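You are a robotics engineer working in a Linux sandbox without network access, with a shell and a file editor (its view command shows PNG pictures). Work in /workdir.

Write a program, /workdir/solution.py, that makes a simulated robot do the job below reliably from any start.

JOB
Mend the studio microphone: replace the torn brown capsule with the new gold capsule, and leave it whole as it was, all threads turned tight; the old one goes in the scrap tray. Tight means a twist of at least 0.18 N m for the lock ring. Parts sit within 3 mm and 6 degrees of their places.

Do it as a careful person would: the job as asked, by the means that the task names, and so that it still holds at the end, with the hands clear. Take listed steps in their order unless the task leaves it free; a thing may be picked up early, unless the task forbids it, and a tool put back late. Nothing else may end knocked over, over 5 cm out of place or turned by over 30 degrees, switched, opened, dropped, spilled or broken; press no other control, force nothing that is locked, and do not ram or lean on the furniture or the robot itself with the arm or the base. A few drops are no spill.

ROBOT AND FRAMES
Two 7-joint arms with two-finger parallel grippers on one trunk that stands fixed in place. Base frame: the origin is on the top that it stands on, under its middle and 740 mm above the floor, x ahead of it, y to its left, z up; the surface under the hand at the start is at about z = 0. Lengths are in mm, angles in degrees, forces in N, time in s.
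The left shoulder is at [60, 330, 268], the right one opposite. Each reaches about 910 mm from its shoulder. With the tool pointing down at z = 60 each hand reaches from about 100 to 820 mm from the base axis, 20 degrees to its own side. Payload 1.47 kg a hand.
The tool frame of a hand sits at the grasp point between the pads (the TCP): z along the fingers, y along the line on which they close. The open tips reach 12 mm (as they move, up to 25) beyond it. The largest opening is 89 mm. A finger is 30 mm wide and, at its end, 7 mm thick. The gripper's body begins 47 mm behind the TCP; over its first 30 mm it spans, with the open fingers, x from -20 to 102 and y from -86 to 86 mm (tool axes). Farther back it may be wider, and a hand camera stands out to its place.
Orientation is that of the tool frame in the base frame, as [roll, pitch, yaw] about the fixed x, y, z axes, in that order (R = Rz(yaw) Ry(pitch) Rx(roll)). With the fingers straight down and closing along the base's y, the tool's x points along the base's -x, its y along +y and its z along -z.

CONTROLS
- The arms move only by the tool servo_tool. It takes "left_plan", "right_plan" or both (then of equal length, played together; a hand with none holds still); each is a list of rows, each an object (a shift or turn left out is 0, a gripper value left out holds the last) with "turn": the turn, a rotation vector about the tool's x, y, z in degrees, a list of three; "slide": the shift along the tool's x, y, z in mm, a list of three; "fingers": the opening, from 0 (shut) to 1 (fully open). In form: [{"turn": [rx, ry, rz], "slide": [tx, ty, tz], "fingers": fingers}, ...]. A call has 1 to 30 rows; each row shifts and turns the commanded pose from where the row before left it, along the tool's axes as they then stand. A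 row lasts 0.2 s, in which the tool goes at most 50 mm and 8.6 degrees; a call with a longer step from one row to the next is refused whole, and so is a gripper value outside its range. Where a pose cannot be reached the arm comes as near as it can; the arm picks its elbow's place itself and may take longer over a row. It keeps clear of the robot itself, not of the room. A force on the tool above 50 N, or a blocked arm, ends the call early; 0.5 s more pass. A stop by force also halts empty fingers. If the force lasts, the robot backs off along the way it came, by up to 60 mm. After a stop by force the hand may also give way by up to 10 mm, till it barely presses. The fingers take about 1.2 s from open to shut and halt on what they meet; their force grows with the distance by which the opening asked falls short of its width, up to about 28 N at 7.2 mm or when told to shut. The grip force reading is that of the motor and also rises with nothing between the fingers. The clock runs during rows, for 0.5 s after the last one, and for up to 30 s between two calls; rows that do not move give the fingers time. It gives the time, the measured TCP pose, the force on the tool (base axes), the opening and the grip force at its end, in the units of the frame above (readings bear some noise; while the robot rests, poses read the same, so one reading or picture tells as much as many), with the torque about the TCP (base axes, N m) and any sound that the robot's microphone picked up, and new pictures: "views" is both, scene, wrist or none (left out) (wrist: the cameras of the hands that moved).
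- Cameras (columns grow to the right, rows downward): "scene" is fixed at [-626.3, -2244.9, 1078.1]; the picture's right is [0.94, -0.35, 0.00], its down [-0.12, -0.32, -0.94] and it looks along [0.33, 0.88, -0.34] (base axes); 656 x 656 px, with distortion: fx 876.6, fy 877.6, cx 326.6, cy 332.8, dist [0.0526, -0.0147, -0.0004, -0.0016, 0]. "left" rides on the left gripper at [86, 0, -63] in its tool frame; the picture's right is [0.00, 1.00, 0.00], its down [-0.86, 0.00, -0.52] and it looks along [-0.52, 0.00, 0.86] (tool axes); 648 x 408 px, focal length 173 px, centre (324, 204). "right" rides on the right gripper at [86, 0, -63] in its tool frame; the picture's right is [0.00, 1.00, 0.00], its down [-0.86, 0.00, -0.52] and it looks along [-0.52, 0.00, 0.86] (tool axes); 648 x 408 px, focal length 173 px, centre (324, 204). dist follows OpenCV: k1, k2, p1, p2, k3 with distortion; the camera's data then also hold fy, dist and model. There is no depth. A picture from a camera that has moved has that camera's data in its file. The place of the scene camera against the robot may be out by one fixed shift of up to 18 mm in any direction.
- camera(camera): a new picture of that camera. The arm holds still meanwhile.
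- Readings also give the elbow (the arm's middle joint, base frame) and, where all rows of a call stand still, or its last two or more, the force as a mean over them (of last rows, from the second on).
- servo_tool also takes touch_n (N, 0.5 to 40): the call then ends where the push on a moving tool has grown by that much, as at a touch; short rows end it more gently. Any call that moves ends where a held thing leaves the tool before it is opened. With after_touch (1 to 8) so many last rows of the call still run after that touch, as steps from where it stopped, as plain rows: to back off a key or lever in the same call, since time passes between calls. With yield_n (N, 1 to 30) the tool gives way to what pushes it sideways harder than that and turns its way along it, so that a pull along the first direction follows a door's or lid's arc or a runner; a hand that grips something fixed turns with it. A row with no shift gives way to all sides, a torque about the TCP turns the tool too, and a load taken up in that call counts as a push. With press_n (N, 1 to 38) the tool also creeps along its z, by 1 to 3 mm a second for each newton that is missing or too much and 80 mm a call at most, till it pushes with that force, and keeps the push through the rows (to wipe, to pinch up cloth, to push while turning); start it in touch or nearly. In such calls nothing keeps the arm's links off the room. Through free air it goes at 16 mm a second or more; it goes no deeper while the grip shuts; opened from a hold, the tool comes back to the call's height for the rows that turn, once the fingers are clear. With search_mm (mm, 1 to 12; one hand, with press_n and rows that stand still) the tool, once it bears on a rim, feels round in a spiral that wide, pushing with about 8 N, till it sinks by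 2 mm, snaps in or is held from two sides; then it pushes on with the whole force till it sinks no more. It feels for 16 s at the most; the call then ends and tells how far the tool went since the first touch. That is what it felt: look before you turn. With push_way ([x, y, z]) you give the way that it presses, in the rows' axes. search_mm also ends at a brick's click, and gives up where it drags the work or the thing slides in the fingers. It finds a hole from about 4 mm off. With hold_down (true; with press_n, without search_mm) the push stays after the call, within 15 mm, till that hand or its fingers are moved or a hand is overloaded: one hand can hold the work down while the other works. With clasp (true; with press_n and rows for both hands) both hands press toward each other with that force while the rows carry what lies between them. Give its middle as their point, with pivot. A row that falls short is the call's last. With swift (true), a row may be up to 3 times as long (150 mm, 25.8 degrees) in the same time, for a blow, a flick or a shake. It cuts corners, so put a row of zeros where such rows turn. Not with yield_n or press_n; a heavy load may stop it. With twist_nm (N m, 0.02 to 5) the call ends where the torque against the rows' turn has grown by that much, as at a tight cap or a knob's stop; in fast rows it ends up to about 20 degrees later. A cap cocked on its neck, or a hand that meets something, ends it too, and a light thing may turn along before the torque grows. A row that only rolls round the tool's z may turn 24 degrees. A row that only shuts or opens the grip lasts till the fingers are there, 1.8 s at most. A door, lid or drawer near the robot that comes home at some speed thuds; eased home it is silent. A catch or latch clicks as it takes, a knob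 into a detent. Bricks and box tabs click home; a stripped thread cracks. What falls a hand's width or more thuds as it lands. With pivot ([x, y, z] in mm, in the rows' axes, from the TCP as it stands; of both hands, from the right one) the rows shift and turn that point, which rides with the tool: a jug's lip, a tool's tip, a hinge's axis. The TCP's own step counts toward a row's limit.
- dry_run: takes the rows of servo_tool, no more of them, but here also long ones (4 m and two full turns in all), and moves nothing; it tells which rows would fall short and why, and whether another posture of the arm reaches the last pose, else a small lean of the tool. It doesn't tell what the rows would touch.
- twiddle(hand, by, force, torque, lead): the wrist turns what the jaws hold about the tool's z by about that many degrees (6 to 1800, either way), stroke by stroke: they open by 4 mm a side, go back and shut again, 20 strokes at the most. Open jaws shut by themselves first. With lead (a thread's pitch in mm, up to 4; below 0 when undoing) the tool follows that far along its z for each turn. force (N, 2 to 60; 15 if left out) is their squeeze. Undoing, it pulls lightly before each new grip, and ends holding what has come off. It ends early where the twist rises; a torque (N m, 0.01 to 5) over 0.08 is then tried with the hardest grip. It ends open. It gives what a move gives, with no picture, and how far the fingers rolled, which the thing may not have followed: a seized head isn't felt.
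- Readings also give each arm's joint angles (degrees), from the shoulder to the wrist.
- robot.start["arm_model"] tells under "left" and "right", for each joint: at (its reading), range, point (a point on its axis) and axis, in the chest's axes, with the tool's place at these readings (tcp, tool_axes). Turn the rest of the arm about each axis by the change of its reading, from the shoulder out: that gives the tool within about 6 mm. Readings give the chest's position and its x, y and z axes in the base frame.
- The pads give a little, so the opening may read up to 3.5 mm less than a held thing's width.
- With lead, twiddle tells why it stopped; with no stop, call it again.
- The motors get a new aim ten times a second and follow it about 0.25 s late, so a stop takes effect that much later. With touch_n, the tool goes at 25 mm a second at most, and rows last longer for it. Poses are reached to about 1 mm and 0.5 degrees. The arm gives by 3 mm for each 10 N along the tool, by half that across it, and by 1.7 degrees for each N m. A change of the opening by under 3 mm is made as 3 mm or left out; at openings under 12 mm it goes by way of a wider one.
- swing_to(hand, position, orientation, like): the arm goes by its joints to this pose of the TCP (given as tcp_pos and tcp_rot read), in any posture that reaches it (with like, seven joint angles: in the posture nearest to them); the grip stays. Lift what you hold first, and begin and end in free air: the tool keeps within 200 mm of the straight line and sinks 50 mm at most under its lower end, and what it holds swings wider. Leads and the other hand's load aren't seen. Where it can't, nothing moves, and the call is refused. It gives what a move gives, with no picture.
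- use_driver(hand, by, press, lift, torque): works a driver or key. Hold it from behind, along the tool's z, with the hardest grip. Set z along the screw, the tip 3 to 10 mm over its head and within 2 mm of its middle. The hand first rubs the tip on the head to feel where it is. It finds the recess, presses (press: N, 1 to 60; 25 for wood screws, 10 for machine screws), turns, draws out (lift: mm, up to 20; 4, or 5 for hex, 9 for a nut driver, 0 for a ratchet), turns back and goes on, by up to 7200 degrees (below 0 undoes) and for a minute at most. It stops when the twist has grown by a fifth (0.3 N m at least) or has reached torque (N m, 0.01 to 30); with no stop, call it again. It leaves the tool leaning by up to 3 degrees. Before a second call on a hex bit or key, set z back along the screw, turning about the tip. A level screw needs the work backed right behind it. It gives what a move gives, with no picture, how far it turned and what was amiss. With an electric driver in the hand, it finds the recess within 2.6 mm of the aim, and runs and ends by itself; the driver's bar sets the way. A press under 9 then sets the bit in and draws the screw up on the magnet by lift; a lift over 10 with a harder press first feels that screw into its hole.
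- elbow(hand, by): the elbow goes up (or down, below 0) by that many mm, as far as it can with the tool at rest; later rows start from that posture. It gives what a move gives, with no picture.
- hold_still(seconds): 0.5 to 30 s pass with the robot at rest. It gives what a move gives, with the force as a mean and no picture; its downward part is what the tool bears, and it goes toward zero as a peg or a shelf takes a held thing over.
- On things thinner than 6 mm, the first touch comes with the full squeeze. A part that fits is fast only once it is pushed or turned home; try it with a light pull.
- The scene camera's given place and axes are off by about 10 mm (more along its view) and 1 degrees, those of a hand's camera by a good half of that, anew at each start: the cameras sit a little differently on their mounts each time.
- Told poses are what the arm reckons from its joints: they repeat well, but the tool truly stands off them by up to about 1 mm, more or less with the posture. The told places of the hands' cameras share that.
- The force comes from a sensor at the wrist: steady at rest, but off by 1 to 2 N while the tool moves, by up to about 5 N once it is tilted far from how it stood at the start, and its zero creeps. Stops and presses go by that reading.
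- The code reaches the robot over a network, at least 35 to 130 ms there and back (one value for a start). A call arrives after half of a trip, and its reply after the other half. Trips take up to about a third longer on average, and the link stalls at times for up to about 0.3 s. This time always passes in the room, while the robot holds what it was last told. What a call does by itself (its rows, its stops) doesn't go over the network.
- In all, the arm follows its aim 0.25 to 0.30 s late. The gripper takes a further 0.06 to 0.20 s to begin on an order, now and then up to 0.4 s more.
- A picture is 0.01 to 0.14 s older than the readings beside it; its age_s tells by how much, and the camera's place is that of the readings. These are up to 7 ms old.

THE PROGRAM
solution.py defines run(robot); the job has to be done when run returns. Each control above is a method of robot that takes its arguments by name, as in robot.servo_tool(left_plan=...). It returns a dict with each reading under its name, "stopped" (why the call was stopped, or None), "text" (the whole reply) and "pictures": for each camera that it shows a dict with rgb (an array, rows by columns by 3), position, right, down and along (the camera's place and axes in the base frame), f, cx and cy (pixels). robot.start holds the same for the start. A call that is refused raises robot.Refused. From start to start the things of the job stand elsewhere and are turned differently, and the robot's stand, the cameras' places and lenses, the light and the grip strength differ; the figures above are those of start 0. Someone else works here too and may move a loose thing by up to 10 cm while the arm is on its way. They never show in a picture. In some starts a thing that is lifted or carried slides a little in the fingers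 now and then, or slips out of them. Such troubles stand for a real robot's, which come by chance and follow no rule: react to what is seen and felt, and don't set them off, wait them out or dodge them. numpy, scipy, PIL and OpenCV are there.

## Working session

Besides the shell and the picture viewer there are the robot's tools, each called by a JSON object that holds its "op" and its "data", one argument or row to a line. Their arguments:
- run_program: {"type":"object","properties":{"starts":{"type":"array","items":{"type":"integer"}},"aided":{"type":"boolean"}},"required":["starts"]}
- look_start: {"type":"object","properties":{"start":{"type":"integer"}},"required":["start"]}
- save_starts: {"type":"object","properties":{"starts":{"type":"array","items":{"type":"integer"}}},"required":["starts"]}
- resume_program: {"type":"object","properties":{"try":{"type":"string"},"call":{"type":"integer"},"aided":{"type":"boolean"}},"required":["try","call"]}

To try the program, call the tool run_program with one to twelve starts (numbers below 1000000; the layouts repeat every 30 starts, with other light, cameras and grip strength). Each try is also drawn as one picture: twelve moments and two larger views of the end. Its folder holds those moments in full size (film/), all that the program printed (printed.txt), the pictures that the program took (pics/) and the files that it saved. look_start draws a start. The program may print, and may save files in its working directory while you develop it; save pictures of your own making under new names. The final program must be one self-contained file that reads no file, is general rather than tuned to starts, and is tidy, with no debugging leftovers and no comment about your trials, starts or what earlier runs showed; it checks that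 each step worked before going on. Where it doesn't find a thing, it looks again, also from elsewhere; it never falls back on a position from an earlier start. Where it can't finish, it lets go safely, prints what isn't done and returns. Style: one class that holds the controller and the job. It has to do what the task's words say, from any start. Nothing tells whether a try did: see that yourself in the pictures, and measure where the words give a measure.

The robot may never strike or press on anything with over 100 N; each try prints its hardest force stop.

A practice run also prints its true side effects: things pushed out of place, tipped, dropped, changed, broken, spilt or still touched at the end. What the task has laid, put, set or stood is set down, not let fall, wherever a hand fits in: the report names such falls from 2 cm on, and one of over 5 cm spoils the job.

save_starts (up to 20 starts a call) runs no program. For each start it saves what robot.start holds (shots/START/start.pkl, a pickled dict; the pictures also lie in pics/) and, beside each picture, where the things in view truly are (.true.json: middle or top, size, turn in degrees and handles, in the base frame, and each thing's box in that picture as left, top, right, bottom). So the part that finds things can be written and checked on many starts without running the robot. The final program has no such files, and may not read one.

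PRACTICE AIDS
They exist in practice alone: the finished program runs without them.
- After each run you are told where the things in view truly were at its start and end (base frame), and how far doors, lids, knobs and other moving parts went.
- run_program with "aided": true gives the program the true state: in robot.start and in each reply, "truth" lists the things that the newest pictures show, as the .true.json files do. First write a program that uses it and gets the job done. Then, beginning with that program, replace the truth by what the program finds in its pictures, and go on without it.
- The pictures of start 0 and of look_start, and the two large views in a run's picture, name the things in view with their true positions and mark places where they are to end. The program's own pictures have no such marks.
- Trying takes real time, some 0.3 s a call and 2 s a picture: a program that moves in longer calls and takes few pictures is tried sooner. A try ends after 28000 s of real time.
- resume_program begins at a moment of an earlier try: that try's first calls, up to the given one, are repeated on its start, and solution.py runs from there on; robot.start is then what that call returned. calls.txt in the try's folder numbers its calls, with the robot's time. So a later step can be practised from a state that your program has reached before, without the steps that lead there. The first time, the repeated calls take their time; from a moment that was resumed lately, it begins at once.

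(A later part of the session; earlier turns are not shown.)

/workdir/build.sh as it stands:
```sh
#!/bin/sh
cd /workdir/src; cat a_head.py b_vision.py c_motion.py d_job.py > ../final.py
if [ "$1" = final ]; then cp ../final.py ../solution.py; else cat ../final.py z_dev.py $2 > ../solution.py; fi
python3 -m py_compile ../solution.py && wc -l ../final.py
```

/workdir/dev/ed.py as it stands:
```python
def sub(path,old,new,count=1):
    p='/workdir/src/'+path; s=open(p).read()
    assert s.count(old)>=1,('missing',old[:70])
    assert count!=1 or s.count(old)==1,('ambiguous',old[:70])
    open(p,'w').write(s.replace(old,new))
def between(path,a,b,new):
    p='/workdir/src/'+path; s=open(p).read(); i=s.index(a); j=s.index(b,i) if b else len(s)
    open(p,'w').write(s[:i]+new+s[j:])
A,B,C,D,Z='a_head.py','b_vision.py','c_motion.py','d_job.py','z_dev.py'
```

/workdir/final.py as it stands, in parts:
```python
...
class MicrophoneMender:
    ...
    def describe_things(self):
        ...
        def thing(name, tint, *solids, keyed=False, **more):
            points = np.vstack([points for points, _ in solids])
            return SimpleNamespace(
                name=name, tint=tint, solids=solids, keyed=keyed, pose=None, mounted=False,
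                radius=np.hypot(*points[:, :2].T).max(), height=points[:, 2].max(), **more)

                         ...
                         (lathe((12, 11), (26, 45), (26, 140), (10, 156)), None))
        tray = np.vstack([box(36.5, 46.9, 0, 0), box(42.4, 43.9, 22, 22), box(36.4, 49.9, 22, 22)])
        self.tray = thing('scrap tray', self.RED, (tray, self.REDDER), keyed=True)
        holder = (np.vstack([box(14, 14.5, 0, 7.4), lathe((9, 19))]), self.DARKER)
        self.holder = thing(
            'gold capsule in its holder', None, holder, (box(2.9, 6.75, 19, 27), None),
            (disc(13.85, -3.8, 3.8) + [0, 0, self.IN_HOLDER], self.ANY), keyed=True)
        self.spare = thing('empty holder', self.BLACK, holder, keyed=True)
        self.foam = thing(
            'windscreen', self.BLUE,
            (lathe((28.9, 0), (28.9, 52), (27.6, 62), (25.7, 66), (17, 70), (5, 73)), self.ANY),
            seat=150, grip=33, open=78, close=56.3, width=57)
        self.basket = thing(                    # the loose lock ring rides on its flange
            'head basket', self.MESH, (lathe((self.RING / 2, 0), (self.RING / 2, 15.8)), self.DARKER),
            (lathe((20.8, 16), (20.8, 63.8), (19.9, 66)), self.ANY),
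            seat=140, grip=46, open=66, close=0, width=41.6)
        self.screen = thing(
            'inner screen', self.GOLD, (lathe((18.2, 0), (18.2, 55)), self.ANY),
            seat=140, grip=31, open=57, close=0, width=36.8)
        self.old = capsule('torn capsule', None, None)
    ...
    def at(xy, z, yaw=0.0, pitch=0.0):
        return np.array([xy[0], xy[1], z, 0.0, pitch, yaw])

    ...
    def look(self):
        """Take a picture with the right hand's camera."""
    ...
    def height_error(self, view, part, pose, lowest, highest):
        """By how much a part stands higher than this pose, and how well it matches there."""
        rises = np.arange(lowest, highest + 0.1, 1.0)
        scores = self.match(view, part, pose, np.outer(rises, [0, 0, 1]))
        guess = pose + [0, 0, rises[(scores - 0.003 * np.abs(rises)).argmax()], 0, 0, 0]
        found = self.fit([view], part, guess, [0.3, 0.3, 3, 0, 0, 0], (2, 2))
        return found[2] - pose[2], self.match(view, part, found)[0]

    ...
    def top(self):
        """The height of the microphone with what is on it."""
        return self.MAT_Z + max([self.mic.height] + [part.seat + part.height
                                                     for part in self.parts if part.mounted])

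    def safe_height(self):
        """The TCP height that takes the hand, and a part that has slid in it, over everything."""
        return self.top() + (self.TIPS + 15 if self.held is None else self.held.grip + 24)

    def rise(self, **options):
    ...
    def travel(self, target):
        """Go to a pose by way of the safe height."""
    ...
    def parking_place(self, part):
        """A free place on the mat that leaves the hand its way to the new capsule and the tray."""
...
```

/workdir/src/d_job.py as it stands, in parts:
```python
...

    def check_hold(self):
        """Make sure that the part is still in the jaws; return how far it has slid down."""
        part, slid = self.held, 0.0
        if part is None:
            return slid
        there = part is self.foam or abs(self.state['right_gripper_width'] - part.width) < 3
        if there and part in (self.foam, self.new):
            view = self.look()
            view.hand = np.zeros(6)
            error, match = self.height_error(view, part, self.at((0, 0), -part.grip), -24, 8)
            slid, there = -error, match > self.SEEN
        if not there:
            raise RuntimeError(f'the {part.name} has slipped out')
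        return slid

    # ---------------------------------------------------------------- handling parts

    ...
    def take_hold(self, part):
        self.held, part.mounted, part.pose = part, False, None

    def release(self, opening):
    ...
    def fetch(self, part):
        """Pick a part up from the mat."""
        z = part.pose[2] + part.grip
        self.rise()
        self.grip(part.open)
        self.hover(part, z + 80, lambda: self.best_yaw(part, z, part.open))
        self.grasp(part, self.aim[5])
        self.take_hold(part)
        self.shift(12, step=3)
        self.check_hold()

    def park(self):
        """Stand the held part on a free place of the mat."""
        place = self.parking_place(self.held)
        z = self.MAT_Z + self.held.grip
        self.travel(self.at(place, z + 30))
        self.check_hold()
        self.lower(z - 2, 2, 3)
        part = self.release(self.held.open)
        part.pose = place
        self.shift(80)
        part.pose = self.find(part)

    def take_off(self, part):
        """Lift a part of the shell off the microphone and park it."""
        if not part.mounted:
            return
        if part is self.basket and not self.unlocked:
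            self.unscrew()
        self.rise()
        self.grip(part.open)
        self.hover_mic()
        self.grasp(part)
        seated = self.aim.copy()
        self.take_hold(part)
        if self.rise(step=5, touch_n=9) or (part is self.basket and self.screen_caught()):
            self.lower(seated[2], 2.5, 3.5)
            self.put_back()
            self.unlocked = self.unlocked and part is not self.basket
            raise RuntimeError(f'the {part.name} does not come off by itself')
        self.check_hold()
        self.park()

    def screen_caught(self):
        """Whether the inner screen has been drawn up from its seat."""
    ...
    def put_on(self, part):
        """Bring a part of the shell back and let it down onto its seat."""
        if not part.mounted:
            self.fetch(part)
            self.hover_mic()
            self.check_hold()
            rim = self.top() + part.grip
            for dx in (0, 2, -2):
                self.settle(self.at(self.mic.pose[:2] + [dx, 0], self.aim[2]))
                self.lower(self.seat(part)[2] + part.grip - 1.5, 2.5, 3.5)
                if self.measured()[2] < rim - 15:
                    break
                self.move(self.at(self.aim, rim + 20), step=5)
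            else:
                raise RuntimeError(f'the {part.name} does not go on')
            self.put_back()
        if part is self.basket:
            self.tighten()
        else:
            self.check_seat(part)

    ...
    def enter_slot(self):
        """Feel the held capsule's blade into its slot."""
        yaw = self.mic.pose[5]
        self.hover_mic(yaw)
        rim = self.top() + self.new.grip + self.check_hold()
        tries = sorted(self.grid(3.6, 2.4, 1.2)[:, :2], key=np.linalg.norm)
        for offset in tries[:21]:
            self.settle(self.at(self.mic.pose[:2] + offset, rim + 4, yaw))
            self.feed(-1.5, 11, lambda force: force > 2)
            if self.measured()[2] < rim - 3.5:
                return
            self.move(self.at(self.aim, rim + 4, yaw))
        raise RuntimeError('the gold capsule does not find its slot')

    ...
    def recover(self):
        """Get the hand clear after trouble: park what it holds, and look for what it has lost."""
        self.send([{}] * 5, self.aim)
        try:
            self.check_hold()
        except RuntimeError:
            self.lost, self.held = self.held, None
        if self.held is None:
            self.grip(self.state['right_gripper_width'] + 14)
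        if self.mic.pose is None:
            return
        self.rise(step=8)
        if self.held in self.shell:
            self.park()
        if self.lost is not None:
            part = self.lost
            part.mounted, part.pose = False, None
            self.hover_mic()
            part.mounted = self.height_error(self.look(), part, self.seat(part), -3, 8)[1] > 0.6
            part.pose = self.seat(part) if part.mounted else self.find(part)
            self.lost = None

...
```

```bash
cd /workdir && ls runs | tr '\n' ' '; echo; cut -c1-230 runs/003_start8/printed.txt | head -24; echo ---; cut -c1-200 runs/004_start8/printed.txt | head -14; echo ---; grep -i windscreen runs/017_start8/printed.txt | cut -c1-200; grep -iE -B1 -A3 "windscreen" runs/018_start0/printed.txt | cut -c1-200 | head -20; for r in runs/02[0-3]*; do echo -n "$(basename $r): "; grep -hE "(lifted|carried).*windscreen|windscreen.*(lifted|carried)" $r/log.txt $r/printed.txt 2>/dev/null | head -2 | cut -c1-90 | tr '\n' ' '; echo; done | head -24
```

```text
003_start8 004_start8 005_start8 006_start8 007_start8 008_start8 009_start8 010_start8 011_start8 012_start8 013_start8 014_start8 015_start8 016_start8 017_start8 018_start0 019_start0 020_start1 020_start15 020_start2 020_start5 021_start1 021_start10 021_start13 021_start15 021_start2 021_start24 021_start3 021_start4 021_start5 021_start6 021_start7 021_start9 022_start0 022_start1 022_start2 022_start24 022_start3 022_start4 022_start6 022_start9 023_start0 023_start1 023_start13 023_start2 023_start24 023_start3 023_start4 023_start6 023_start7 023_start9 024_start30 024_start35 025_start30 025_start31 025_start32 025_start35 025_start39 025_start40 025_start45 025_start54 026_start54 027_start54 028_start40 
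[{'name': 'head basket', 'centre': [305.0, 80.0, 185.0], 'size': [49.0, 49.0, 66.0], 'yaw': -90.0, 'tilt': 0, 'foot_top_z': [152.0, 218.0]}, {'name': 'windscreen', 'centre': [305.0, 80.0, 199.0], 'size': [58.0, 58.0, 73.0], 'yaw':
servo_tool go[300 400 380] t=1.6 left p=[299.2, 400.4, 379.9] r=[-179.9, 0.2, -180.0] F=[0.2, -0.1, 0.2] M=[0.02, 0.03, -0.01] w=88.8 g=0.0 J=[59.1, -63.6, -32.7, 124.4, -31.4, 111.6, -149.6] stop=None
    | left joints allow a turn about the tool's z of: [80.0, -360.0]
servo_tool go[305  80 330] t=4.2 right p=[305.4, 79.4, 329.6] r=[-180.0, 0.0, -180.0] F=[-0.2, -0.2, 0.0] M=[0.02, -0.03, 0.0] w=88.8 g=0.1 J=[57.7, -0.4, 1.3, 100.7, 0.0, 79.7, -120.9] stop=None
    | right joints allow a turn about the tool's z of: [290.0, -50.0]
     T head basket [305.0, 80.0, 185.0] [49.0, 49.0, 66.0] -90.0 0 [152.0, 218.0]
     T windscreen [305.0, 80.0, 199.0] [58.0, 58.0, 73.0] -90.0 0 [162.0, 235.0]
     T new gold capsule [325.0, 210.0, 44.0] [28.0, 8.0, 43.0] -90.0 0 [22.0, 65.0]
     T lock ring [305.0, 80.0, 151.0] [58.0, 58.0, 16.0] -90.0 0 [143.0, 159.0]
     T studio microphone [305.0, 80.0, 90.0] [120.0, 120.0, 156.0] -90.0 0 [12.0, 168.0]
dict_keys(['stopped', 'text', 'taken', 'truth', 'pictures']) taken
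servo_tool grip70 t=6.2 right p=[305.2, 79.5, 329.6] r=[-180.0, 0.0, -180.0] F=[-0.1, -0.1, 0.0] M=[0.02, -0.02, 0.0] w=70.0 g=0.0 J=[57.7, -0.4, 1.4, 100.7, 0.0, 79.7, -120.9] stop=None
    | right joints allow a turn about the tool's z of: [290.0, -50.0]
     T head basket [305.0, 80.0, 185.0] [49.0, 49.0, 66.0] -90.0 0 [152.0, 218.0]
     T windscreen [305.0, 80.0, 199.0] [58.0, 58.0, 73.0] -90.0 0 [162.0, 235.0]
     T new gold capsule [325.0, 210.0, 44.0] [28.0, 8.0, 43.0] -90.0 0 [22.0, 65.0]
     T lock ring [305.0, 80.0, 151.0] [58.0, 58.0, 16.0] -90.0 0 [143.0, 159.0]
     T studio microphone [305.0, 80.0, 90.0] [120.0, 120.0, 156.0] -90.0 0 [12.0, 168.0]
servo_tool grip58 t=7.5 right p=[305.5, 79.6, 329.6] r=[-180.0, 0.0, -180.0] F=[-0.1, 0.1, 0.1] M=[-0.01, -0.01, 0.0] w=58.0 g=0.0 J=[57.7, -0.4, 1.4, 100.6, 0.0, 79.7, -120.9] stop=None
    | right joints allow a turn about the tool's z of: [290.0, -50.0]
     T head basket [305.0, 80.0, 185.0] [49.0, 49.0, 66.0] -90.0 0 [152.0, 218.0]
     T windscreen [305.0, 80.0, 199.0] [58.0, 58.0, 73.0] -90.0 0 [162.0, 235.0]
     T new gold capsule [325.0, 210.0, 44.0] [28.0, 8.0, 43.0] -90.0 0 [22.0, 65.0]
     T lock ring [305.0, 80.0, 151.0] [58.0, 58.0, 16.0] -90.0 0 [143.0, 159.0]
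---
swing_to  t=3.2 right p=[281.3, 16.1, 213.8] r=[-179.9, 54.9, -109.8] F=[-1.4, 0.0, -0.3] M=[0.02, -0.13, -0.16] w=88.8 g=0.0 J=[48.7, -16.5, -16.2, 167.4, -57.6, -31.8, -154.0] stop=None
     T head basket [305.0, 80.0, 185.0] [49.0, 49.0, 66.0] -90.0 0 [152.0, 218.0]
     T windscreen [305.0, 81.0, 199.0] [58.0, 58.0, 73.0] -120.0 0 [162.0, 235.0]
     T new gold capsule [325.0, 210.0, 44.0] [28.0, 8.0, 43.0] -90.0 0 [22.0, 65.0]
     T lock ring [305.0, 80.0, 151.0] [58.0, 58.0, 16.0] -90.0 0 [143.0, 159.0]
     T studio microphone [305.0, 80.0, 90.0] [120.0, 120.0, 156.0] -90.0 0 [12.0, 168.0]
servo_tool go[281.74  16.1   94.  ] t=4.7 right p=[282.2, 15.6, 94.0] r=[-179.9, 55.0, -110.0] F=[-1.6, 0.2, -0.1] M=[-0.02, -0.13, -0.19] w=88.8 g=0.1 J=[66.2, 23.0, -25.1, 167.1, -30.2, -66.7, -174.
servo_tool trim t=5.7 right p=[281.4, 16.2, 93.9] r=[-180.0, 55.0, -110.1] F=[-1.6, 0.2, -0.1] M=[-0.03, -0.13, -0.18] w=88.8 g=0.1 J=[66.4, 23.0, -24.9, 167.1, -29.8, -66.6, -174.9] stop=None
servo_tool trim t=6.7 right p=[282.3, 16.9, 93.8] r=[180.0, 54.9, -110.1] F=[-1.7, 0.0, -0.1] M=[0.0, -0.15, -0.19] w=88.8 g=0.1 J=[66.3, 23.1, -24.9, 166.9, -30.0, -66.5, -174.8] stop=None
servo_tool trim t=7.7 right p=[281.4, 16.4, 93.9] r=[-180.0, 55.0, -110.1] F=[-1.4, -0.1, 0.0] M=[0.0, -0.12, -0.15] w=88.8 g=0.0 J=[66.3, 23.1, -24.8, 167.1, -29.9, -66.7, -174.9] stop=None
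servo_tool go[302.26  72.48  84.  ] t=10.8 right p=[302.1, 72.0, 84.3] r=[-180.0, 55.0, -109.6] F=[-1.1, -0.1, -0.3] M=[0.02, -0.1, -0.12] w=88.8 g=0.1 J=[67.5, 27.6, -21.3, 156.5, -27.0, -61.2, -170.
servo_tool trim t=11.8 right p=[302.1, 72.7, 84.3] r=[180.0, 55.0, -110.1] F=[-1.2, 0.1, -0.3] M=[0.01, -0.11, -0.13] w=88.8 g=0.1 J=[70.0, 28.0, -23.3, 156.4, -26.5, -61.5, -169.6] stop=None
servo_tool trim t=12.8 right p=[302.2, 72.7, 84.4] r=[180.0, 55.0, -110.1] F=[-1.5, 0.2, -0.1] M=[-0.01, -0.13, -0.17] w=88.8 g=0.1 J=[70.0, 28.0, -23.3, 156.4, -26.5, -61.5, -169.6] stop=None
servo_tool trim t=13.8 right p=[302.8, 71.8, 83.2] r=[180.0, 55.0, -110.1] F=[-1.6, 0.0, -0.2] M=[0.02, -0.15, -0.17] w=88.8 g=0.1 J=[69.8, 28.3, -23.3, 156.3, -26.6, -61.8, -169.6] stop=None
---
  T windscreen [215.0, -131.0, 49.0] [58.0, 58.0, 73.0] -89.0 0 [12.0, 85.0]
  T windscreen [213.0, -130.0, 284.0] [58.0, 58.0, 73.0] -89.0 0 [248.0, 321.0]
  T windscreen [302.0, 80.0, 260.0] [58.0, 58.0, 73.0] -89.0 0 [223.0, 296.0]
  T windscreen [301.0, 79.0, 251.0] [58.0, 58.0, 73.0] -90.0 5 [212.0, 291.0]
  T windscreen [301.0, 79.0, 251.0] [58.0, 58.0, 73.0] -90.0 5 [212.0, 290.0]
  T windscreen [286.0, 72.0, 241.0] [58.0, 58.0, 73.0] -74.0 31 [193.0, 289.0]
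  T windscreen [285.0, 72.0, 240.0] [58.0, 58.0, 73.0] -74.0 33 [192.0, 289.0]
  T windscreen [285.0, 78.0, 242.0] [58.0, 58.0, 73.0] -74.0 31 [195.0, 290.0]
  T windscreen [189.0, -18.0, 41.0] [58.0, 58.0, 73.0] -51.0 89 [4.0, 77.0]
30 gripped windscreen: p [305.3  80.2 195.2] F [-0.3 -0.7  0.6] M [-2 -6  0] w 55.8 g 2.2
   lifted: windscreen at [305.0, 80.0, 210.0] yaw -90.0 tilt 1; from TCP [-0.1 -0.1  3.6]
   carried: windscreen at [213.0, -71.0, 59.0] yaw -94.0 tilt 6; from TCP [  2.7  -0.3 -11.3]
   parked: windscreen at [210.0, -71.0, 49.0] yaw -94.0 tilt 0; from TCP [ -0.4  -0.6 -13. ]
58 touch: p [305.5  80.6 171.1] F [-0.9 -1.3  4.1] M [2 1 0] w 69.4 g 0.1
58 palm: p [305.4  80.4 171.2] F [-0.4 -0.6  1.2] M [1 0 0] w 69.4 g 0.0
64 regrip: p [306.1  79.4 172.9] F [ 0.1 -0.1  0.4] M [0 4 1] w 56.9 g 27.5
020_start1:    lifted: windscreen at [305.0, 80.0, 211.0] yaw -90.0 tilt 0; from TCP [-0.1  0.1  2.9]    carried: windscreen at [202.0, -1.0, 59.0] yaw -90.0 tilt 3; from TCP [ -2.7  -0.2 -10. 
020_start15: 
020_start2:    lifted: windscreen at [306.0, 80.0, 209.0] yaw -90.0 tilt 1; from TCP [0.  0.1 1.7]    carried: windscreen at [205.0, 0.0, 64.0] yaw -91.0 tilt 0; from TCP [-0.3  0.3 -6.2] 
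020_start5:    lifted: windscreen at [305.0, 180.0, 211.0] yaw -90.0 tilt 0; from TCP [-0.4 -0.2  3.9]    carried: windscreen at [206.0, 100.0, 73.0] yaw -90.0 tilt 0; from TCP [ 0.3 -0.7  2.4] 
021_start1:  lifted: windscreen at [305  80 210] y -90 t 0 rel [0.2 0.  2.6]  carried: windscreen at [206  -1  69] y -89 t 1 rel [ 1.6 -0.3 -1.1] 
021_start10:  lifted: windscreen at [305  30 210] y -90 t 0 rel [-0.5 -0.3  2.4]  carried: windscreen at [206 -52  67] y -88 t 2 rel [ 1.  -1.1 -3.7] 
021_start13:  lifted: windscreen at [305 180 211] y -90 t 0 rel [ 0.1 -0.1  3.2]  carried: windscreen at [206 100  72] y -90 t 0 rel [ 1.  -0.3  1.7] 
021_start15:  lifted: windscreen at [305 -20 211] y -90 t 1 rel [ 0.  -0.2  3.1]  carried: windscreen at [ 205 -100   70] y -90 t 0 rel [-0.2  0.6  0.5] 
021_start2:  lifted: windscreen at [305  80 211] y -90 t 1 rel [ 0.  -0.3  3.4]  carried: windscreen at [204  -1  70] y -90 t 1 rel [-0.3 -0.6 -0.8] 
021_start24:  lifted: windscreen at [305 130 209] y -90 t 1 rel [0.6 0.1 1.9]  carried: windscreen at [214  51  68] y -74 t 1 rel [ 9.   0.2 -1.7] 
021_start3:  lifted: windscreen at [305  80 209] y -90 t 0 rel [-0.1 -0.3  2.1]  carried: windscreen at [205  -1  68] y -90 t 0 rel [ 0.  -0.5 -2.1] 
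021_start4:  lifted: windscreen at [305  80 211] y -90 t 0 rel [-0.1 -0.2  3.4]  carried: windscreen at [205   0  70] y -90 t 0 rel [ 0.3  0.5 -0.1] 
021_start5:  lifted: windscreen at [305 180 210] y -90 t 0 rel [ 0.1 -0.1  2.6]  carried: windscreen at [205 100  67] y -90 t 1 rel [ 0.3 -0.1 -2.9] 
021_start6:  lifted: windscreen at [305  80 211] y -90 t 0 rel [0.2 0.5 3.2]  carried: windscreen at [205   0  71] y -90 t 0 rel [-0.1 -0.1  0.9] 
021_start7:  lifted: windscreen at [305  79 210] y -89 t 1 rel [ 0.2 -0.3  3. ]  carried: windscreen at [204   0  68] y -90 t 1 rel [-0.9 -0.5 -2.1] 
021_start9:  lifted: windscreen at [305  80 210] y -90 t 0 rel [-0.7 -0.6  2.3]  carried: windscreen at [305  62 241] y -90 t 28 rel [100.2  62.3 170.9] 
022_start0: 
022_start1: 
022_start2: 
022_start24: 
022_start3: 
022_start4: 
022_start6: 
022_start9: 
```

```bash
cd /workdir && grep -E "^servo_tool" runs/003_start8/printed.txt | sed -E 's/ right p=/ /; s/ r=\[[^]]*\]//; s/ M=\[[^]]*\]//; s/ J=\[[^]]*\]//' | cut -c12-150 | sed -n 4,30p; grep "T windscreen" runs/003_start8/printed.txt | cut -c18-90 | uniq | head; echo; grep -E "^servo_tool" runs/017_start8/printed.txt | sed -E 's/ right p=/ /; s/ r=\[[^]]*\]//; s/ M=\[[^]]*\]//; s/ J=\[[^]]*\]//' | cut -c12-150 | tail -22
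```

```text
grip58 t=7.5 [305.5, 79.6, 329.6] F=[-0.1, 0.1, 0.1] w=58.0 g=0.0 stop=None
grip44 t=8.8 [305.5, 79.6, 329.6] F=[0.0, 0.1, 0.0] w=44.0 g=0.0 stop=None
grip28 t=10.1 [305.5, 79.6, 329.5] F=[-0.1, 0.0, 0.1] w=28.0 g=0.2 stop=None
grip8 t=11.3 [305.5, 79.6, 329.5] F=[0.0, -0.1, 0.0] w=8.1 g=0.1 stop=None
grip0 t=12.4 [305.5, 79.6, 329.5] F=[0.0, 0.1, 0.1] w=0.0 g=23.0 stop=None
grip89 t=14.5 [305.5, 79.6, 329.3] F=[-0.1, 0.2, 0.2] w=88.8 g=0.0 stop=None
go[305  80 250] t=15.6 [305.3, 80.0, 250.7] F=[-0.2, -0.1, -0.1] w=88.8 g=0.1 stop=None
go[305  80 205] t=18.1 [305.1, 80.3, 204.5] F=[-0.2, -0.1, 0.1] w=88.8 g=0.1 stop=None
grip52 t=20.6 [305.2, 80.3, 204.7] F=[-0.2, -0.2, 0.6] w=55.2 g=10.8 stop=None
lift t=21.8 [304.7, 79.5, 205.7] F=[2.0, 3.8, -8.8] w=54.9 g=10.1 stop=None
lift t=23.0 [303.4, 78.3, 207.3] F=[1.8, 3.1, -15.8] w=55.2 g=10.2 stop=None
lift t=24.2 [303.5, 78.2, 211.4] F=[1.4, 2.7, -17.5] w=55.2 g=10.4 stop=None
lift t=25.4 [303.4, 78.0, 217.2] F=[1.5, 2.6, -17.7] w=55.2 g=10.3 stop=None
go[305  80 290] t=27.7 [306.1, 81.8, 301.9] F=[-0.1, 0.1, 0.1] w=52.4 g=1.0 stop=None
go[225 -60 290] t=30.2 [224.7, -58.8, 291.8] F=[-0.2, 0.1, 0.0] w=52.4 g=1.6 stop=None
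go[225 -60  75] t=32.0 [225.3, -61.1, 74.1] F=[-0.2, -0.2, -0.2] w=52.4 g=1.3 stop=None
go[225 -60  45] t=33.8 [225.5, -60.4, 63.8] F=[-0.2, 0.2, 0.0] w=52.4 g=1.3 stop=stopped in row 6 (right hand): the force on the tool chang
grip89 t=36.0 [226.1, -61.1, 64.0] F=[-0.1, 0.1, 0.0] w=88.8 g=0.2 stop=None
go[225 -60 290] t=37.8 [224.0, -61.4, 289.3] F=[-0.3, 0.1, 0.1] w=88.8 g=0.1 stop=None
go[305  80 260] t=39.4 [304.4, 81.7, 259.7] F=[-0.3, -0.1, 0.0] w=88.8 g=0.1 stop=None
 [305.0, 80.0, 199.0] [58.0, 58.0, 73.0] -90.0 0 [162.0, 235.0]
 [303.0, 78.0, 211.0] [58.0, 58.0, 73.0] -90.0 0 [174.0, 248.0]
 [308.0, 82.0, 285.0] [58.0, 58.0, 73.0] -89.0 4 [247.0, 324.0]
 [226.0, -60.0, 49.0] [58.0, 58.0, 73.0] -89.0 0 [13.0, 86.0]
 [226.0, -60.0, 49.0] [58.0, 58.0, 73.0] -89.0 0 [12.0, 85.0]
```

```bash
cd /workdir/dev && cat > e3.py <<'EOF'
from ed import *
sub(A, "seat=150, grip=33, open=78, close=56.3, width=57)", "seat=150, grip=30, open=78, close=56.3, width=57)")
sub(A, "        self.foam = thing(\n", "        self.foam = thing(                      # held lightly, or it clamps the basket inside it\n")
sub(A, "        self.lost = None  ", "        self.slid = 0.0                         # how far it has slid down in them\n        self.lost = None  ")
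between(D, "    def check_hold(self):", "    # ---------------------------------------------------------------- handling parts", '''    def check_hold(self):
        """Make sure that the part is still in the jaws, and see how far it has slid down."""
        part = self.held
        if part is None:
            return
        there = part is self.foam or abs(self.state['right_gripper_width'] - part.width) < 3
        if there and part in (self.foam, self.new):
            view = self.look()
            view.hand = np.zeros(6)
            error, match = self.height_error(view, part, self.at((0, 0), -part.grip), -28, 8)
            self.slid, there = -error, match > self.SEEN
        if not there:
            raise RuntimeError(f'the {part.name} has slipped out')

''')
sub(D, "        self.held, part.mounted, part.pose = part, False, None\n", "        self.held, self.slid = part, 0.0\n        part.mounted, part.pose = False, None\n")
sub(D, '''        place = self.parking_place(self.held)
        z = self.MAT_Z + self.held.grip
        self.travel(self.at(place, z + 30))
        self.check_hold()
''', '''        self.check_hold()
        place = self.parking_place(self.held)
        z = self.MAT_Z + self.held.grip
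        self.travel(self.at(place, z + self.slid + 25))
''')
sub(D, '''        self.check_hold()
        self.park()

    def screen_caught''', '''        self.park()

    def screen_caught''')
sub(D, "        rim = self.top() + self.new.grip + self.check_hold()\n", "        self.check_hold()\n        rim = self.top() + self.new.grip + self.slid\n")
sub(D, "            rim = self.top() + part.grip\n", "            rim = self.top() + part.grip + self.slid\n")
sub(C, '''        """The TCP height that takes the hand, and a part that has slid in it, over everything."""
        return self.top() + (self.TIPS + 15 if self.held is None else self.held.grip + 24)
''', '''        """The TCP height that takes the hand, and the part in it, over everything."""
        below = self.TIPS if self.held is None else self.held.grip + self.slid + 9
        return self.top() + below + 15
''')
EOF
python3 e3.py; cd ..; ./build.sh
```

```text
1021 ../final.py
```

{"op": "run_program", "data": {
  "starts": [45,54,41,42,44,46,47,48,49,50,51,52],
  "aided": true
}}

```text
start 45: the program ran to its end; ended at 556 s after 366 calls; force stops 0; side effects: none; picture: runs/029_start45/film.png
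truly, at the start (base frame, mm): windscreen middle [305.0, -20.0, 199.0], turned -90.0 degrees; new gold capsule middle [325.0, 110.0, 44.0], turned -90.0 degrees; lock ring middle [305.0, -20.0, 151.0], turned -90.0 degrees; mic scrap top [380.0, -210.0, 16.0], turned -90.0 degrees; studio microphone middle [305.0, -20.0, 90.0], turned -90.0 degrees; scrap tray middle [380.0, -210.0, 23.0], turned -90.0 degrees; microphone leaflet middle [589.0, 160.0, 133.0], turned -90.0 degrees; microphone board middle [305.0, -20.0, 16.0], turned -90.0 degrees
truly, at the end (base frame, mm): windscreen middle [305.0, -20.0, 199.0], turned -90.0 degrees; new gold capsule middle [305.0, -20.0, 181.0], turned -89.0 degrees; lock ring middle [305.0, -20.0, 151.0], turned 171.0 degrees; torn brown capsule middle [381.0, -213.0, 20.0], turned -91.0 degrees; mic scrap top [380.0, -210.0, 16.0], turned -90.0 degrees; studio microphone middle [305.0, -20.0, 90.0], turned -90.0 degrees; microphone board middle [305.0, -20.0, 16.0], turned -90.0 degrees; scrap tray middle [380.0, -210.0, 23.0], turned -90.0 degrees; microphone leaflet middle [589.0, 160.0, 133.0], turned -90.0 degrees
The microphone is mended.

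start 54: the program ran to its end; ended at 533 s after 372 calls; force stops 0; side effects: none; picture: runs/029_start54/film.png
truly, at the start (base frame, mm): windscreen middle [305.0, 130.0, 199.0], turned -90.0 degrees; new gold capsule middle [325.0, 260.0, 44.0], turned -90.0 degrees; lock ring middle [305.0, 130.0, 151.0], turned -90.0 degrees; mic scrap top [380.0, -60.0, 16.0], turned -90.0 degrees; studio microphone middle [305.0, 130.0, 90.0], turned -90.0 degrees; scrap tray middle [380.0, -60.0, 23.0], turned -90.0 degrees; microphone board middle [305.0, 130.0, 16.0], turned -90.0 degrees
truly, at the end (base frame, mm): windscreen middle [305.0, 130.0, 199.0], turned -84.0 degrees; new gold capsule middle [305.0, 130.0, 181.0], turned -89.0 degrees; lock ring middle [305.0, 130.0, 151.0], turned 171.0 degrees; torn brown capsule middle [390.0, -61.0, 20.0], turned -81.0 degrees; mic scrap top [380.0, -60.0, 16.0], turned -90.0 degrees; studio microphone middle [305.0, 130.0, 90.0], turned -90.0 degrees; microphone board middle [305.0, 130.0, 16.0], turned -90.0 degrees; scrap tray middle [380.0, -60.0, 23.0], turned -90.0 degrees; microphone leaflet middle [560.0, 317.0, 133.0], turned -90.0 degrees
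The microphone is mended.

start 41: the program ran to its end; ended at 587 s after 380 calls; force stops 0; side effects: none; picture: runs/029_start41/film.png
truly, at the start (base frame, mm): head basket middle [305.0, 80.0, 185.0], turned -90.0 degrees; windscreen middle [305.0, 80.0, 199.0], turned -90.0 degrees; new gold capsule middle [325.0, 210.0, 44.0], turned -90.0 degrees; lock ring middle [305.0, 80.0, 151.0], turned -90.0 degrees; mic scrap top [380.0, -110.0, 16.0], turned -90.0 degrees; scrap tray middle [380.0, -110.0, 23.0], turned -90.0 degrees; studio microphone middle [305.0, 80.0, 90.0], turned -90.0 degrees; microphone leaflet middle [561.0, 284.0, 133.0], turned -90.0 degrees; microphone board middle [305.0, 80.0, 16.0], turned -90.0 degrees
truly, at the end (base frame, mm): head basket middle [305.0, 80.0, 185.0], turned -90.0 degrees; windscreen middle [304.0, 80.0, 199.0], turned -89.0 degrees; new gold capsule middle [305.0, 80.0, 181.0], turned -91.0 degrees; lock ring middle [305.0, 80.0, 151.0], turned 178.0 degrees; torn brown capsule middle [377.0, -111.0, 20.0], turned -86.0 degrees; mic scrap top [380.0, -110.0, 16.0], turned -90.0 degrees; studio microphone middle [305.0, 80.0, 90.0], turned -91.0 degrees; microphone board middle [305.0, 80.0, 16.0], turned -90.0 degrees; scrap tray middle [380.0, -110.0, 23.0], turned -90.0 degrees; microphone leaflet middle [561.0, 284.0, 133.0], turned -90.0 degrees
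The microphone is mended.

start 42: the program ran to its end; ended at 965 s after 602 calls; force stops 0; side effects: none; picture: runs/029_start42/film.png
truly, at the start (base frame, mm): windscreen middle [305.0, 80.0, 199.0], turned -90.0 degrees; new gold capsule middle [325.0, 210.0, 44.0], turned -90.0 degrees; lock ring middle [305.0, 80.0, 151.0], turned -90.0 degrees; mic scrap top [380.0, -110.0, 16.0], turned -90.0 degrees; scrap tray middle [380.0, -110.0, 23.0], turned -90.0 degrees; studio microphone middle [305.0, 80.0, 90.0], turned -90.0 degrees; microphone board middle [305.0, 80.0, 16.0], turned -90.0 degrees; microphone leaflet middle [571.0, 285.0, 133.0], turned -91.0 degrees
truly, at the end (base frame, mm): windscreen middle [305.0, 80.0, 199.0], turned -88.0 degrees; new gold capsule middle [305.0, 80.0, 181.0], turned -87.0 degrees; lock ring middle [305.0, 80.0, 151.0], turned -122.0 degrees; torn brown capsule middle [383.0, -112.0, 20.0], turned -87.0 degrees; mic scrap top [380.0, -110.0, 16.0], turned -90.0 degrees; studio microphone middle [305.0, 80.0, 90.0], turned -88.0 degrees; microphone board middle [305.0, 80.0, 16.0], turned -90.0 degrees; scrap tray middle [380.0, -110.0, 23.0], turned -90.0 degrees; microphone leaflet middle [571.0, 285.0, 133.0], turned -91.0 degrees
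Trying again: the head basket does not come off by itself
 Trying again: the head basket does not come off by itself
 Trying again: the head basket does not come off by itself
 Trying again: the lock ring jammed on its thread
 The microphone is mended.

start 44: the program ran to its end; ended at 866 s after 553 calls; force stops 0; side effects: none; picture: runs/029_start44/film.png
truly, at the start (base frame, mm): head basket middle [305.0, 80.0, 185.0], turned -90.0 degrees; windscreen middle [305.0, 80.0, 199.0], turned -90.0 degrees; new gold capsule middle [325.0, 210.0, 44.0], turned -90.0 degrees; lock ring middle [305.0, 80.0, 151.0], turned -90.0 degrees; mic scrap top [380.0, -110.0, 16.0], turned -90.0 degrees; studio microphone middle [305.0, 80.0, 90.0], turned -90.0 degrees; scrap tray middle [380.0, -110.0, 23.0], turned -90.0 degrees; microphone leaflet middle [585.0, 267.0, 133.0], turned -92.0 degrees; microphone board middle [305.0, 80.0, 16.0], turned -90.0 degrees
truly, at the end (base frame, mm): head basket middle [305.0, 81.0, 185.0], turned -120.0 degrees; windscreen middle [305.0, 81.0, 199.0], turned -87.0 degrees; new gold capsule middle [305.0, 80.0, 181.0], turned -82.0 degrees; lock ring middle [305.0, 80.0, 151.0], turned 78.0 degrees; torn brown capsule middle [384.0, -114.0, 20.0], turned -95.0 degrees; mic scrap top [380.0, -110.0, 16.0], turned -90.0 degrees; studio microphone middle [305.0, 80.0, 90.0], turned -82.0 degrees; microphone board middle [305.0, 80.0, 16.0], turned -90.0 degrees; scrap tray middle [380.0, -110.0, 23.0], turned -90.0 degrees; microphone leaflet middle [585.0, 267.0, 133.0], turned -92.0 degrees
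Trying again: the head basket does not come off by itself
 Trying again: the lock ring jammed on its thread
 The microphone is mended.

start 46: the program ran to its end; ended at 545 s after 371 calls; force stops 0; side effects: none; picture: runs/029_start46/film.png
truly, at the start (base frame, mm): windscreen middle [305.0, 80.0, 199.0], turned -90.0 degrees; new gold capsule middle [325.0, 210.0, 44.0], turned -90.0 degrees; lock ring middle [305.0, 80.0, 151.0], turned -90.0 degrees; mic scrap top [380.0, -110.0, 16.0], turned -90.0 degrees; studio microphone middle [305.0, 80.0, 90.0], turned -90.0 degrees; scrap tray middle [380.0, -110.0, 23.0], turned -90.0 degrees; microphone board middle [305.0, 80.0, 16.0], turned -90.0 degrees; microphone leaflet middle [572.0, 254.0, 133.0], turned -87.0 degrees
truly, at the end (base frame, mm): windscreen middle [305.0, 80.0, 199.0], turned -88.0 degrees; new gold capsule middle [305.0, 80.0, 181.0], turned -89.0 degrees; lock ring middle [305.0, 80.0, 151.0], turned 172.0 degrees; torn brown capsule middle [386.0, -110.0, 20.0], turned -87.0 degrees; mic scrap top [380.0, -110.0, 16.0], turned -90.0 degrees; studio microphone middle [305.0, 80.0, 90.0], turned -90.0 degrees; microphone board middle [305.0, 80.0, 16.0], turned -90.0 degrees; scrap tray middle [380.0, -110.0, 23.0], turned -90.0 degrees; microphone leaflet middle [572.0, 254.0, 133.0], turned -87.0 degrees
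The microphone is mended.

start 47: the program ran to its end; ended at 530 s after 361 calls; force stops 0; side effects: none; picture: runs/029_start47/film.png
truly, at the start (base frame, mm): windscreen middle [305.0, 80.0, 199.0], turned -90.0 degrees; new gold capsule middle [325.0, 210.0, 44.0], turned -90.0 degrees; lock ring middle [305.0, 80.0, 151.0], turned -90.0 degrees; mic scrap top [380.0, -110.0, 16.0], turned -90.0 degrees; studio microphone middle [305.0, 80.0, 90.0], turned -90.0 degrees; microphone leaflet middle [567.0, 238.0, 133.0], turned -93.0 degrees; scrap tray middle [380.0, -110.0, 23.0], turned -90.0 degrees; microphone board middle [305.0, 80.0, 16.0], turned -90.0 degrees
truly, at the end (base frame, mm): windscreen middle [305.0, 80.0, 199.0], turned -89.0 degrees; new gold capsule middle [305.0, 80.0, 181.0], turned -89.0 degrees; lock ring middle [305.0, 80.0, 151.0], turned 172.0 degrees; torn brown capsule middle [383.0, -114.0, 20.0], turned -86.0 degrees; mic scrap top [380.0, -110.0, 16.0], turned -90.0 degrees; studio microphone middle [305.0, 80.0, 90.0], turned -89.0 degrees; microphone board middle [305.0, 80.0, 16.0], turned -90.0 degrees; scrap tray middle [380.0, -110.0, 23.0], turned -90.0 degrees; microphone leaflet middle [567.0, 238.0, 133.0], turned -93.0 degrees
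The microphone is mended.

start 48: the program ran to its end; ended at 362 s after 228 calls; force stops 0; side effects: none; picture: runs/029_start48/film.png
truly, at the start (base frame, mm): windscreen middle [305.0, 80.0, 199.0], turned -90.0 degrees; new gold capsule middle [325.0, 210.0, 44.0], turned -90.0 degrees; lock ring middle [305.0, 80.0, 151.0], turned -90.0 degrees; mic scrap top [380.0, -110.0, 16.0], turned -90.0 degrees; studio microphone middle [305.0, 80.0, 90.0], turned -90.0 degrees; scrap tray middle [380.0, -110.0, 23.0], turned -90.0 degrees
truly, at the end (base frame, mm): head basket middle [304.0, 80.0, 185.0], turned 127.0 degrees; windscreen middle [205.0, 1.0, 49.0], turned -89.0 degrees; new gold capsule middle [325.0, 210.0, 44.0], turned -90.0 degrees; lock ring middle [304.0, 79.0, 157.0], turned -151.0 degrees; mic scrap top [380.0, -110.0, 16.0], turned -90.0 degrees; studio microphone middle [304.0, 79.0, 90.0], turned -69.0 degrees; microphone board middle [305.0, 80.0, 16.0], turned -90.0 degrees; scrap tray middle [380.0, -110.0, 23.0], turned -90.0 degrees; microphone leaflet middle [592.0, 278.0, 133.0], turned -90.0 degrees
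Trying again: the head basket does not come off by itself
 Trying again: the head basket does not come off by itself
 Trying again: the head basket does not come off by itself
 Stopped: the head basket does not come off by itself. Not done: take off the head basket; take off the inner screen; scrap the torn capsule; fit the gold one; put the inner screen back; put the head b

start 49: the program ran to its end; ended at 557 s after 380 calls; force stops 0; side effects: none; picture: runs/029_start49/film.png
truly, at the start (base frame, mm): windscreen middle [305.0, 80.0, 199.0], turned -90.0 degrees; new gold capsule middle [325.0, 210.0, 44.0], turned -90.0 degrees; lock ring middle [305.0, 80.0, 151.0], turned -90.0 degrees; mic scrap top [380.0, -110.0, 16.0], turned -90.0 degrees; studio microphone middle [305.0, 80.0, 90.0], turned -90.0 degrees; microphone leaflet middle [583.0, 288.0, 133.0], turned -88.0 degrees; microphone board middle [305.0, 80.0, 16.0], turned -90.0 degrees; scrap tray middle [380.0, -110.0, 23.0], turned -90.0 degrees
truly, at the end (base frame, mm): windscreen middle [305.0, 80.0, 199.0], turned -88.0 degrees; new gold capsule middle [305.0, 80.0, 181.0], turned -90.0 degrees; lock ring middle [305.0, 80.0, 151.0], turned 170.0 degrees; torn brown capsule middle [382.0, -110.0, 20.0], turned -90.0 degrees; mic scrap top [380.0, -110.0, 16.0], turned -90.0 degrees; studio microphone middle [305.0, 80.0, 90.0], turned -90.0 degrees; microphone board middle [305.0, 80.0, 16.0], turned -90.0 degrees; scrap tray middle [380.0, -110.0, 23.0], turned -90.0 degrees; microphone leaflet middle [583.0, 288.0, 133.0], turned -88.0 degrees
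The microphone is mended.

start 50: the program ran to its end; ended at 911 s after 620 calls; force stops 0; side effects: none; picture: runs/029_start50/film.png
truly, at the start (base frame, mm): windscreen middle [305.0, 80.0, 199.0], turned -90.0 degrees; new gold capsule middle [325.0, 210.0, 44.0], turned -90.0 degrees; lock ring middle [305.0, 80.0, 151.0], turned -90.0 degrees; mic scrap top [380.0, -110.0, 16.0], turned -90.0 degrees; studio microphone middle [305.0, 80.0, 90.0], turned -90.0 degrees; microphone leaflet middle [584.0, 207.0, 133.0], turned -92.0 degrees; scrap tray middle [380.0, -110.0, 23.0], turned -90.0 degrees
truly, at the end (base frame, mm): windscreen middle [305.0, 80.0, 199.0], turned -91.0 degrees; new gold capsule middle [305.0, 80.0, 181.0], turned -91.0 degrees; lock ring middle [305.0, 80.0, 151.0], turned -33.0 degrees; torn brown capsule middle [380.0, -113.0, 20.0], turned -93.0 degrees; mic scrap top [380.0, -110.0, 16.0], turned -90.0 degrees; studio microphone middle [305.0, 80.0, 90.0], turned -90.0 degrees; microphone board middle [305.0, 80.0, 16.0], turned -90.0 degrees; scrap tray middle [380.0, -110.0, 23.0], turned -90.0 degrees; microphone leaflet middle [584.0, 207.0, 133.0], turned -92.0 degrees
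Trying again: the head basket does not come off by itself
 Trying again: the head basket does not come off by itself
 Trying again: the lock ring jammed on its thread
 The microphone is mended.

start 51: the program ran to its end; ended at 890 s after 565 calls; force stops 0; side effects: none; picture: runs/029_start51/film.png
truly, at the start (base frame, mm): head basket middle [305.0, 80.0, 185.0], turned -90.0 degrees; windscreen middle [305.0, 80.0, 199.0], turned -90.0 degrees; new gold capsule middle [325.0, 210.0, 44.0], turned -90.0 degrees; lock ring middle [305.0, 80.0, 151.0], turned -90.0 degrees; mic scrap top [380.0, -110.0, 16.0], turned -90.0 degrees; studio microphone middle [305.0, 80.0, 90.0], turned -90.0 degrees; microphone leaflet middle [579.0, 253.0, 133.0], turned -87.0 degrees; microphone board middle [305.0, 80.0, 16.0], turned -90.0 degrees; scrap tray middle [380.0, -110.0, 23.0], turned -90.0 degrees
truly, at the end (base frame, mm): head basket middle [305.0, 80.0, 185.0], turned -56.0 degrees; windscreen middle [305.0, 80.0, 199.0], turned -88.0 degrees; new gold capsule middle [305.0, 80.0, 181.0], turned -89.0 degrees; lock ring middle [305.0, 80.0, 151.0], turned 64.0 degrees; torn brown capsule middle [375.0, -111.0, 20.0], turned -93.0 degrees; mic scrap top [380.0, -110.0, 16.0], turned -90.0 degrees; studio microphone middle [305.0, 80.0, 90.0], turned -90.0 degrees; microphone board middle [305.0, 80.0, 16.0], turned -90.0 degrees; scrap tray middle [380.0, -110.0, 23.0], turned -90.0 degrees; microphone leaflet middle [579.0, 253.0, 133.0], turned -87.0 degrees
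Trying again: the head basket does not come off by itself
 Trying again: the lock ring jammed on its thread
 The microphone is mended.

start 52: the program ran to its end; ended at 339 s after 211 calls; force stops 0; side effects: none; picture: runs/029_start52/film.png
truly, at the start (base frame, mm): head basket middle [305.0, 80.0, 185.0], turned -90.0 degrees; windscreen middle [305.0, 80.0, 199.0], turned -90.0 degrees; new gold capsule middle [325.0, 210.0, 44.0], turned -90.0 degrees; lock ring middle [305.0, 80.0, 151.0], turned -90.0 degrees; mic scrap top [380.0, -110.0, 16.0], turned -90.0 degrees; studio microphone middle [305.0, 80.0, 90.0], turned -90.0 degrees; microphone leaflet middle [577.0, 300.0, 133.0], turned -86.0 degrees; microphone board middle [305.0, 80.0, 16.0], turned -90.0 degrees; scrap tray middle [380.0, -110.0, 23.0], turned -90.0 degrees
truly, at the end (base frame, mm): head basket middle [306.0, 80.0, 185.0], turned 132.0 degrees; windscreen middle [205.0, 0.0, 49.0], turned -88.0 degrees; new gold capsule middle [325.0, 210.0, 44.0], turned -90.0 degrees; lock ring middle [305.0, 79.0, 157.0], turned 92.0 degrees; mic scrap top [380.0, -110.0, 16.0], turned -90.0 degrees; studio microphone middle [305.0, 79.0, 90.0], turned -86.0 degrees; microphone board middle [305.0, 80.0, 16.0], turned -90.0 degrees; scrap tray middle [380.0, -110.0, 23.0], turned -90.0 degrees; microphone leaflet middle [577.0, 300.0, 133.0], turned -86.0 degrees
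Trying again: the head basket does not come off by itself
 Trying again: the head basket does not come off by itself
 Trying again: the head basket does not come off by itself
 Stopped: the head basket does not come off by itself. Not done: take off the head basket; take off the inner screen; scrap the torn capsule; fit the gold one; put the inner screen back; put the head b
```

```bash
cd /workdir; for s in 48 44 50; do echo "== $s"; awk '/STEP take_off head basket/{p=1} /STEP take_off inner/{p=0} p' runs/029_start$s/log.txt | grep -v "spot micro" | cut -c1-190 | sed -n '6,19p'; done; echo; for s in 45 54 41 46 47 49; do grep "height inner screen" runs/029_start$s/log.txt | head -1 | cut -c1-120; done
```

```text
== 48
143 c78 s12 grip 0 57.5 Mz 0.00 undone 810 [ 304.6   80.2  175.  -269.9]
157 c85 s12 grip 0 57.5 Mz 0.00 undone 1080 [ 304.9   80.4  175.3 -270. ]
174 c96 s13 lower 198.0 False [304.6  80.7 198.2]
179 c101 s13 grip 0 41.5 Mz 0.00 undone 1350 [304.8  79.2 198.2   0.1]
188 c107 s13 lower 195.3 True [304.2  79.4 221.1]
Trying again: the head basket does not come off by itself
206 c122 s14 lower 166.0 True [304.6  80.2 171.2]
212 c125 s14 grip 0 57.5 Mz 0.00 undone 1350 [ 304.6   80.2  172.7 -270.1]
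234 c138 s15 lower 198.0 False [304.9  79.8 197.7]
237 c141 s15 grip 0 41.1 Mz 0.01 undone 1620 [304.3  80.6 197.8  -0.2]
242 c145 s15 lower 198.2 False [304.3  80.4 198.4]
Trying again: the head basket does not come off by itself
262 c160 s16 lower 166.0 True [305.   80.5 171.5]
268 c163 s16 grip 0 57.1 Mz 0.00 undone 1620 [ 304.9   80.3  172.6 -269.9]
== 44
136 c74 s12 grip 0 57.7 Mz 0.00 undone 810 [ 304.9   79.9  174.9 -269.9]
150 c81 s12 grip 0 57.7 Mz 0.00 undone 1080 [ 305.    79.5  175.1 -270. ]
166 c91 s13 lower 198.0 False [304.8  79.4 197.4]
171 c96 s13 grip 0 41.5 Mz -0.01 undone 1350 [304.7  79.4 198.   -0.2]
178 c102 s13 lower 195.5 True [305.   80.  197.9]
Trying again: the head basket does not come off by itself
194 c113 s14 lower 166.0 True [304.6  79.7 171.3]
202 c116 s14 grip 0 57.7 Mz 0.00 undone 1350 [ 304.8   80.   172.7 -270.1]
221 c128 s15 lower 198.0 False [305.   80.1 196.8]
224 c130 s15 grip 0 40.9 Mz 0.00 undone 1620 [305.2  80.2 197.2  -0.3]
229 c133 s16 height inner screen err -0.5 q0.62 T[305  79] z152 y6 t0 tcp [305.   79.7 277.2]
229 c133 s16 place [99.8 79.6]
240 c139 s16 lower 56.0 True [404.8 158.7  57.6]
242 c142 s17 spot head basket near [403.4 159.1   0. ] q0.89 T[404 159] z12 y-51 t0
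== 50
142 c86 s12 grip 0 57.6 Mz 0.00 undone 810 [ 304.8   80.2  174.7 -270.2]
156 c93 s12 grip 0 57.6 Mz 0.00 undone 1080 [ 304.9   80.6  175.5 -270.1]
174 c107 s13 lower 198.0 False [304.9  80.2 198. ]
178 c111 s13 grip 0 41.6 Mz 0.00 undone 1350 [304.9  80.4 197.9  -0.3]
186 c117 s13 lower 195.2 True [304.8  80.3 198. ]
Trying again: the head basket does not come off by itself
204 c132 s14 lower 166.0 True [304.6  79.9 171.4]
210 c135 s14 grip 0 55.6 Mz 0.00 undone 1350 [ 304.6   79.9  172.4 -270. ]
230 c149 s15 lower 198.0 False [304.6  80.3 196.9]
234 c154 s15 grip 0 41.6 Mz 0.01 undone 1620 [305.3  79.9 196.7  -0.1]
239 c158 s15 lower 197.4 False [305.2  79.7 197.7]
Trying again: the head basket does not come off by itself
257 c172 s16 lower 166.0 True [305.5  79.8 171.3]
263 c175 s16 grip 0 55.6 Mz 0.00 undone 1620 [ 304.8   79.9  172.4 -270.1]

184 c105 s14 height inner screen err -1.2 q0.73 T[305 -20] z152 y0 t0 tcp [304.2 -19.7 278.7]
175 c106 s14 height inner screen err 1.0 q0.65 T[305 130] z152 y0 t0 tcp [305.3 129.9 279.5]
184 c102 s14 height inner screen err 0.1 q0.66 T[305  80] z152 y0 t0 tcp [304.8  79.9 280.2]
171 c98 s14 height inner screen err -0.3 q0.62 T[305  80] z152 y0 t0 tcp [304.2  79.4 280.1]
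172 c101 s14 height inner screen err -1.2 q0.64 T[305  80] z152 y0 t0 tcp [304.4  80.1 279.4]
175 c101 s14 height inner screen err -1.1 q0.70 T[305  80] z152 y0 t0 tcp [304.4  80.4 279.7]
```

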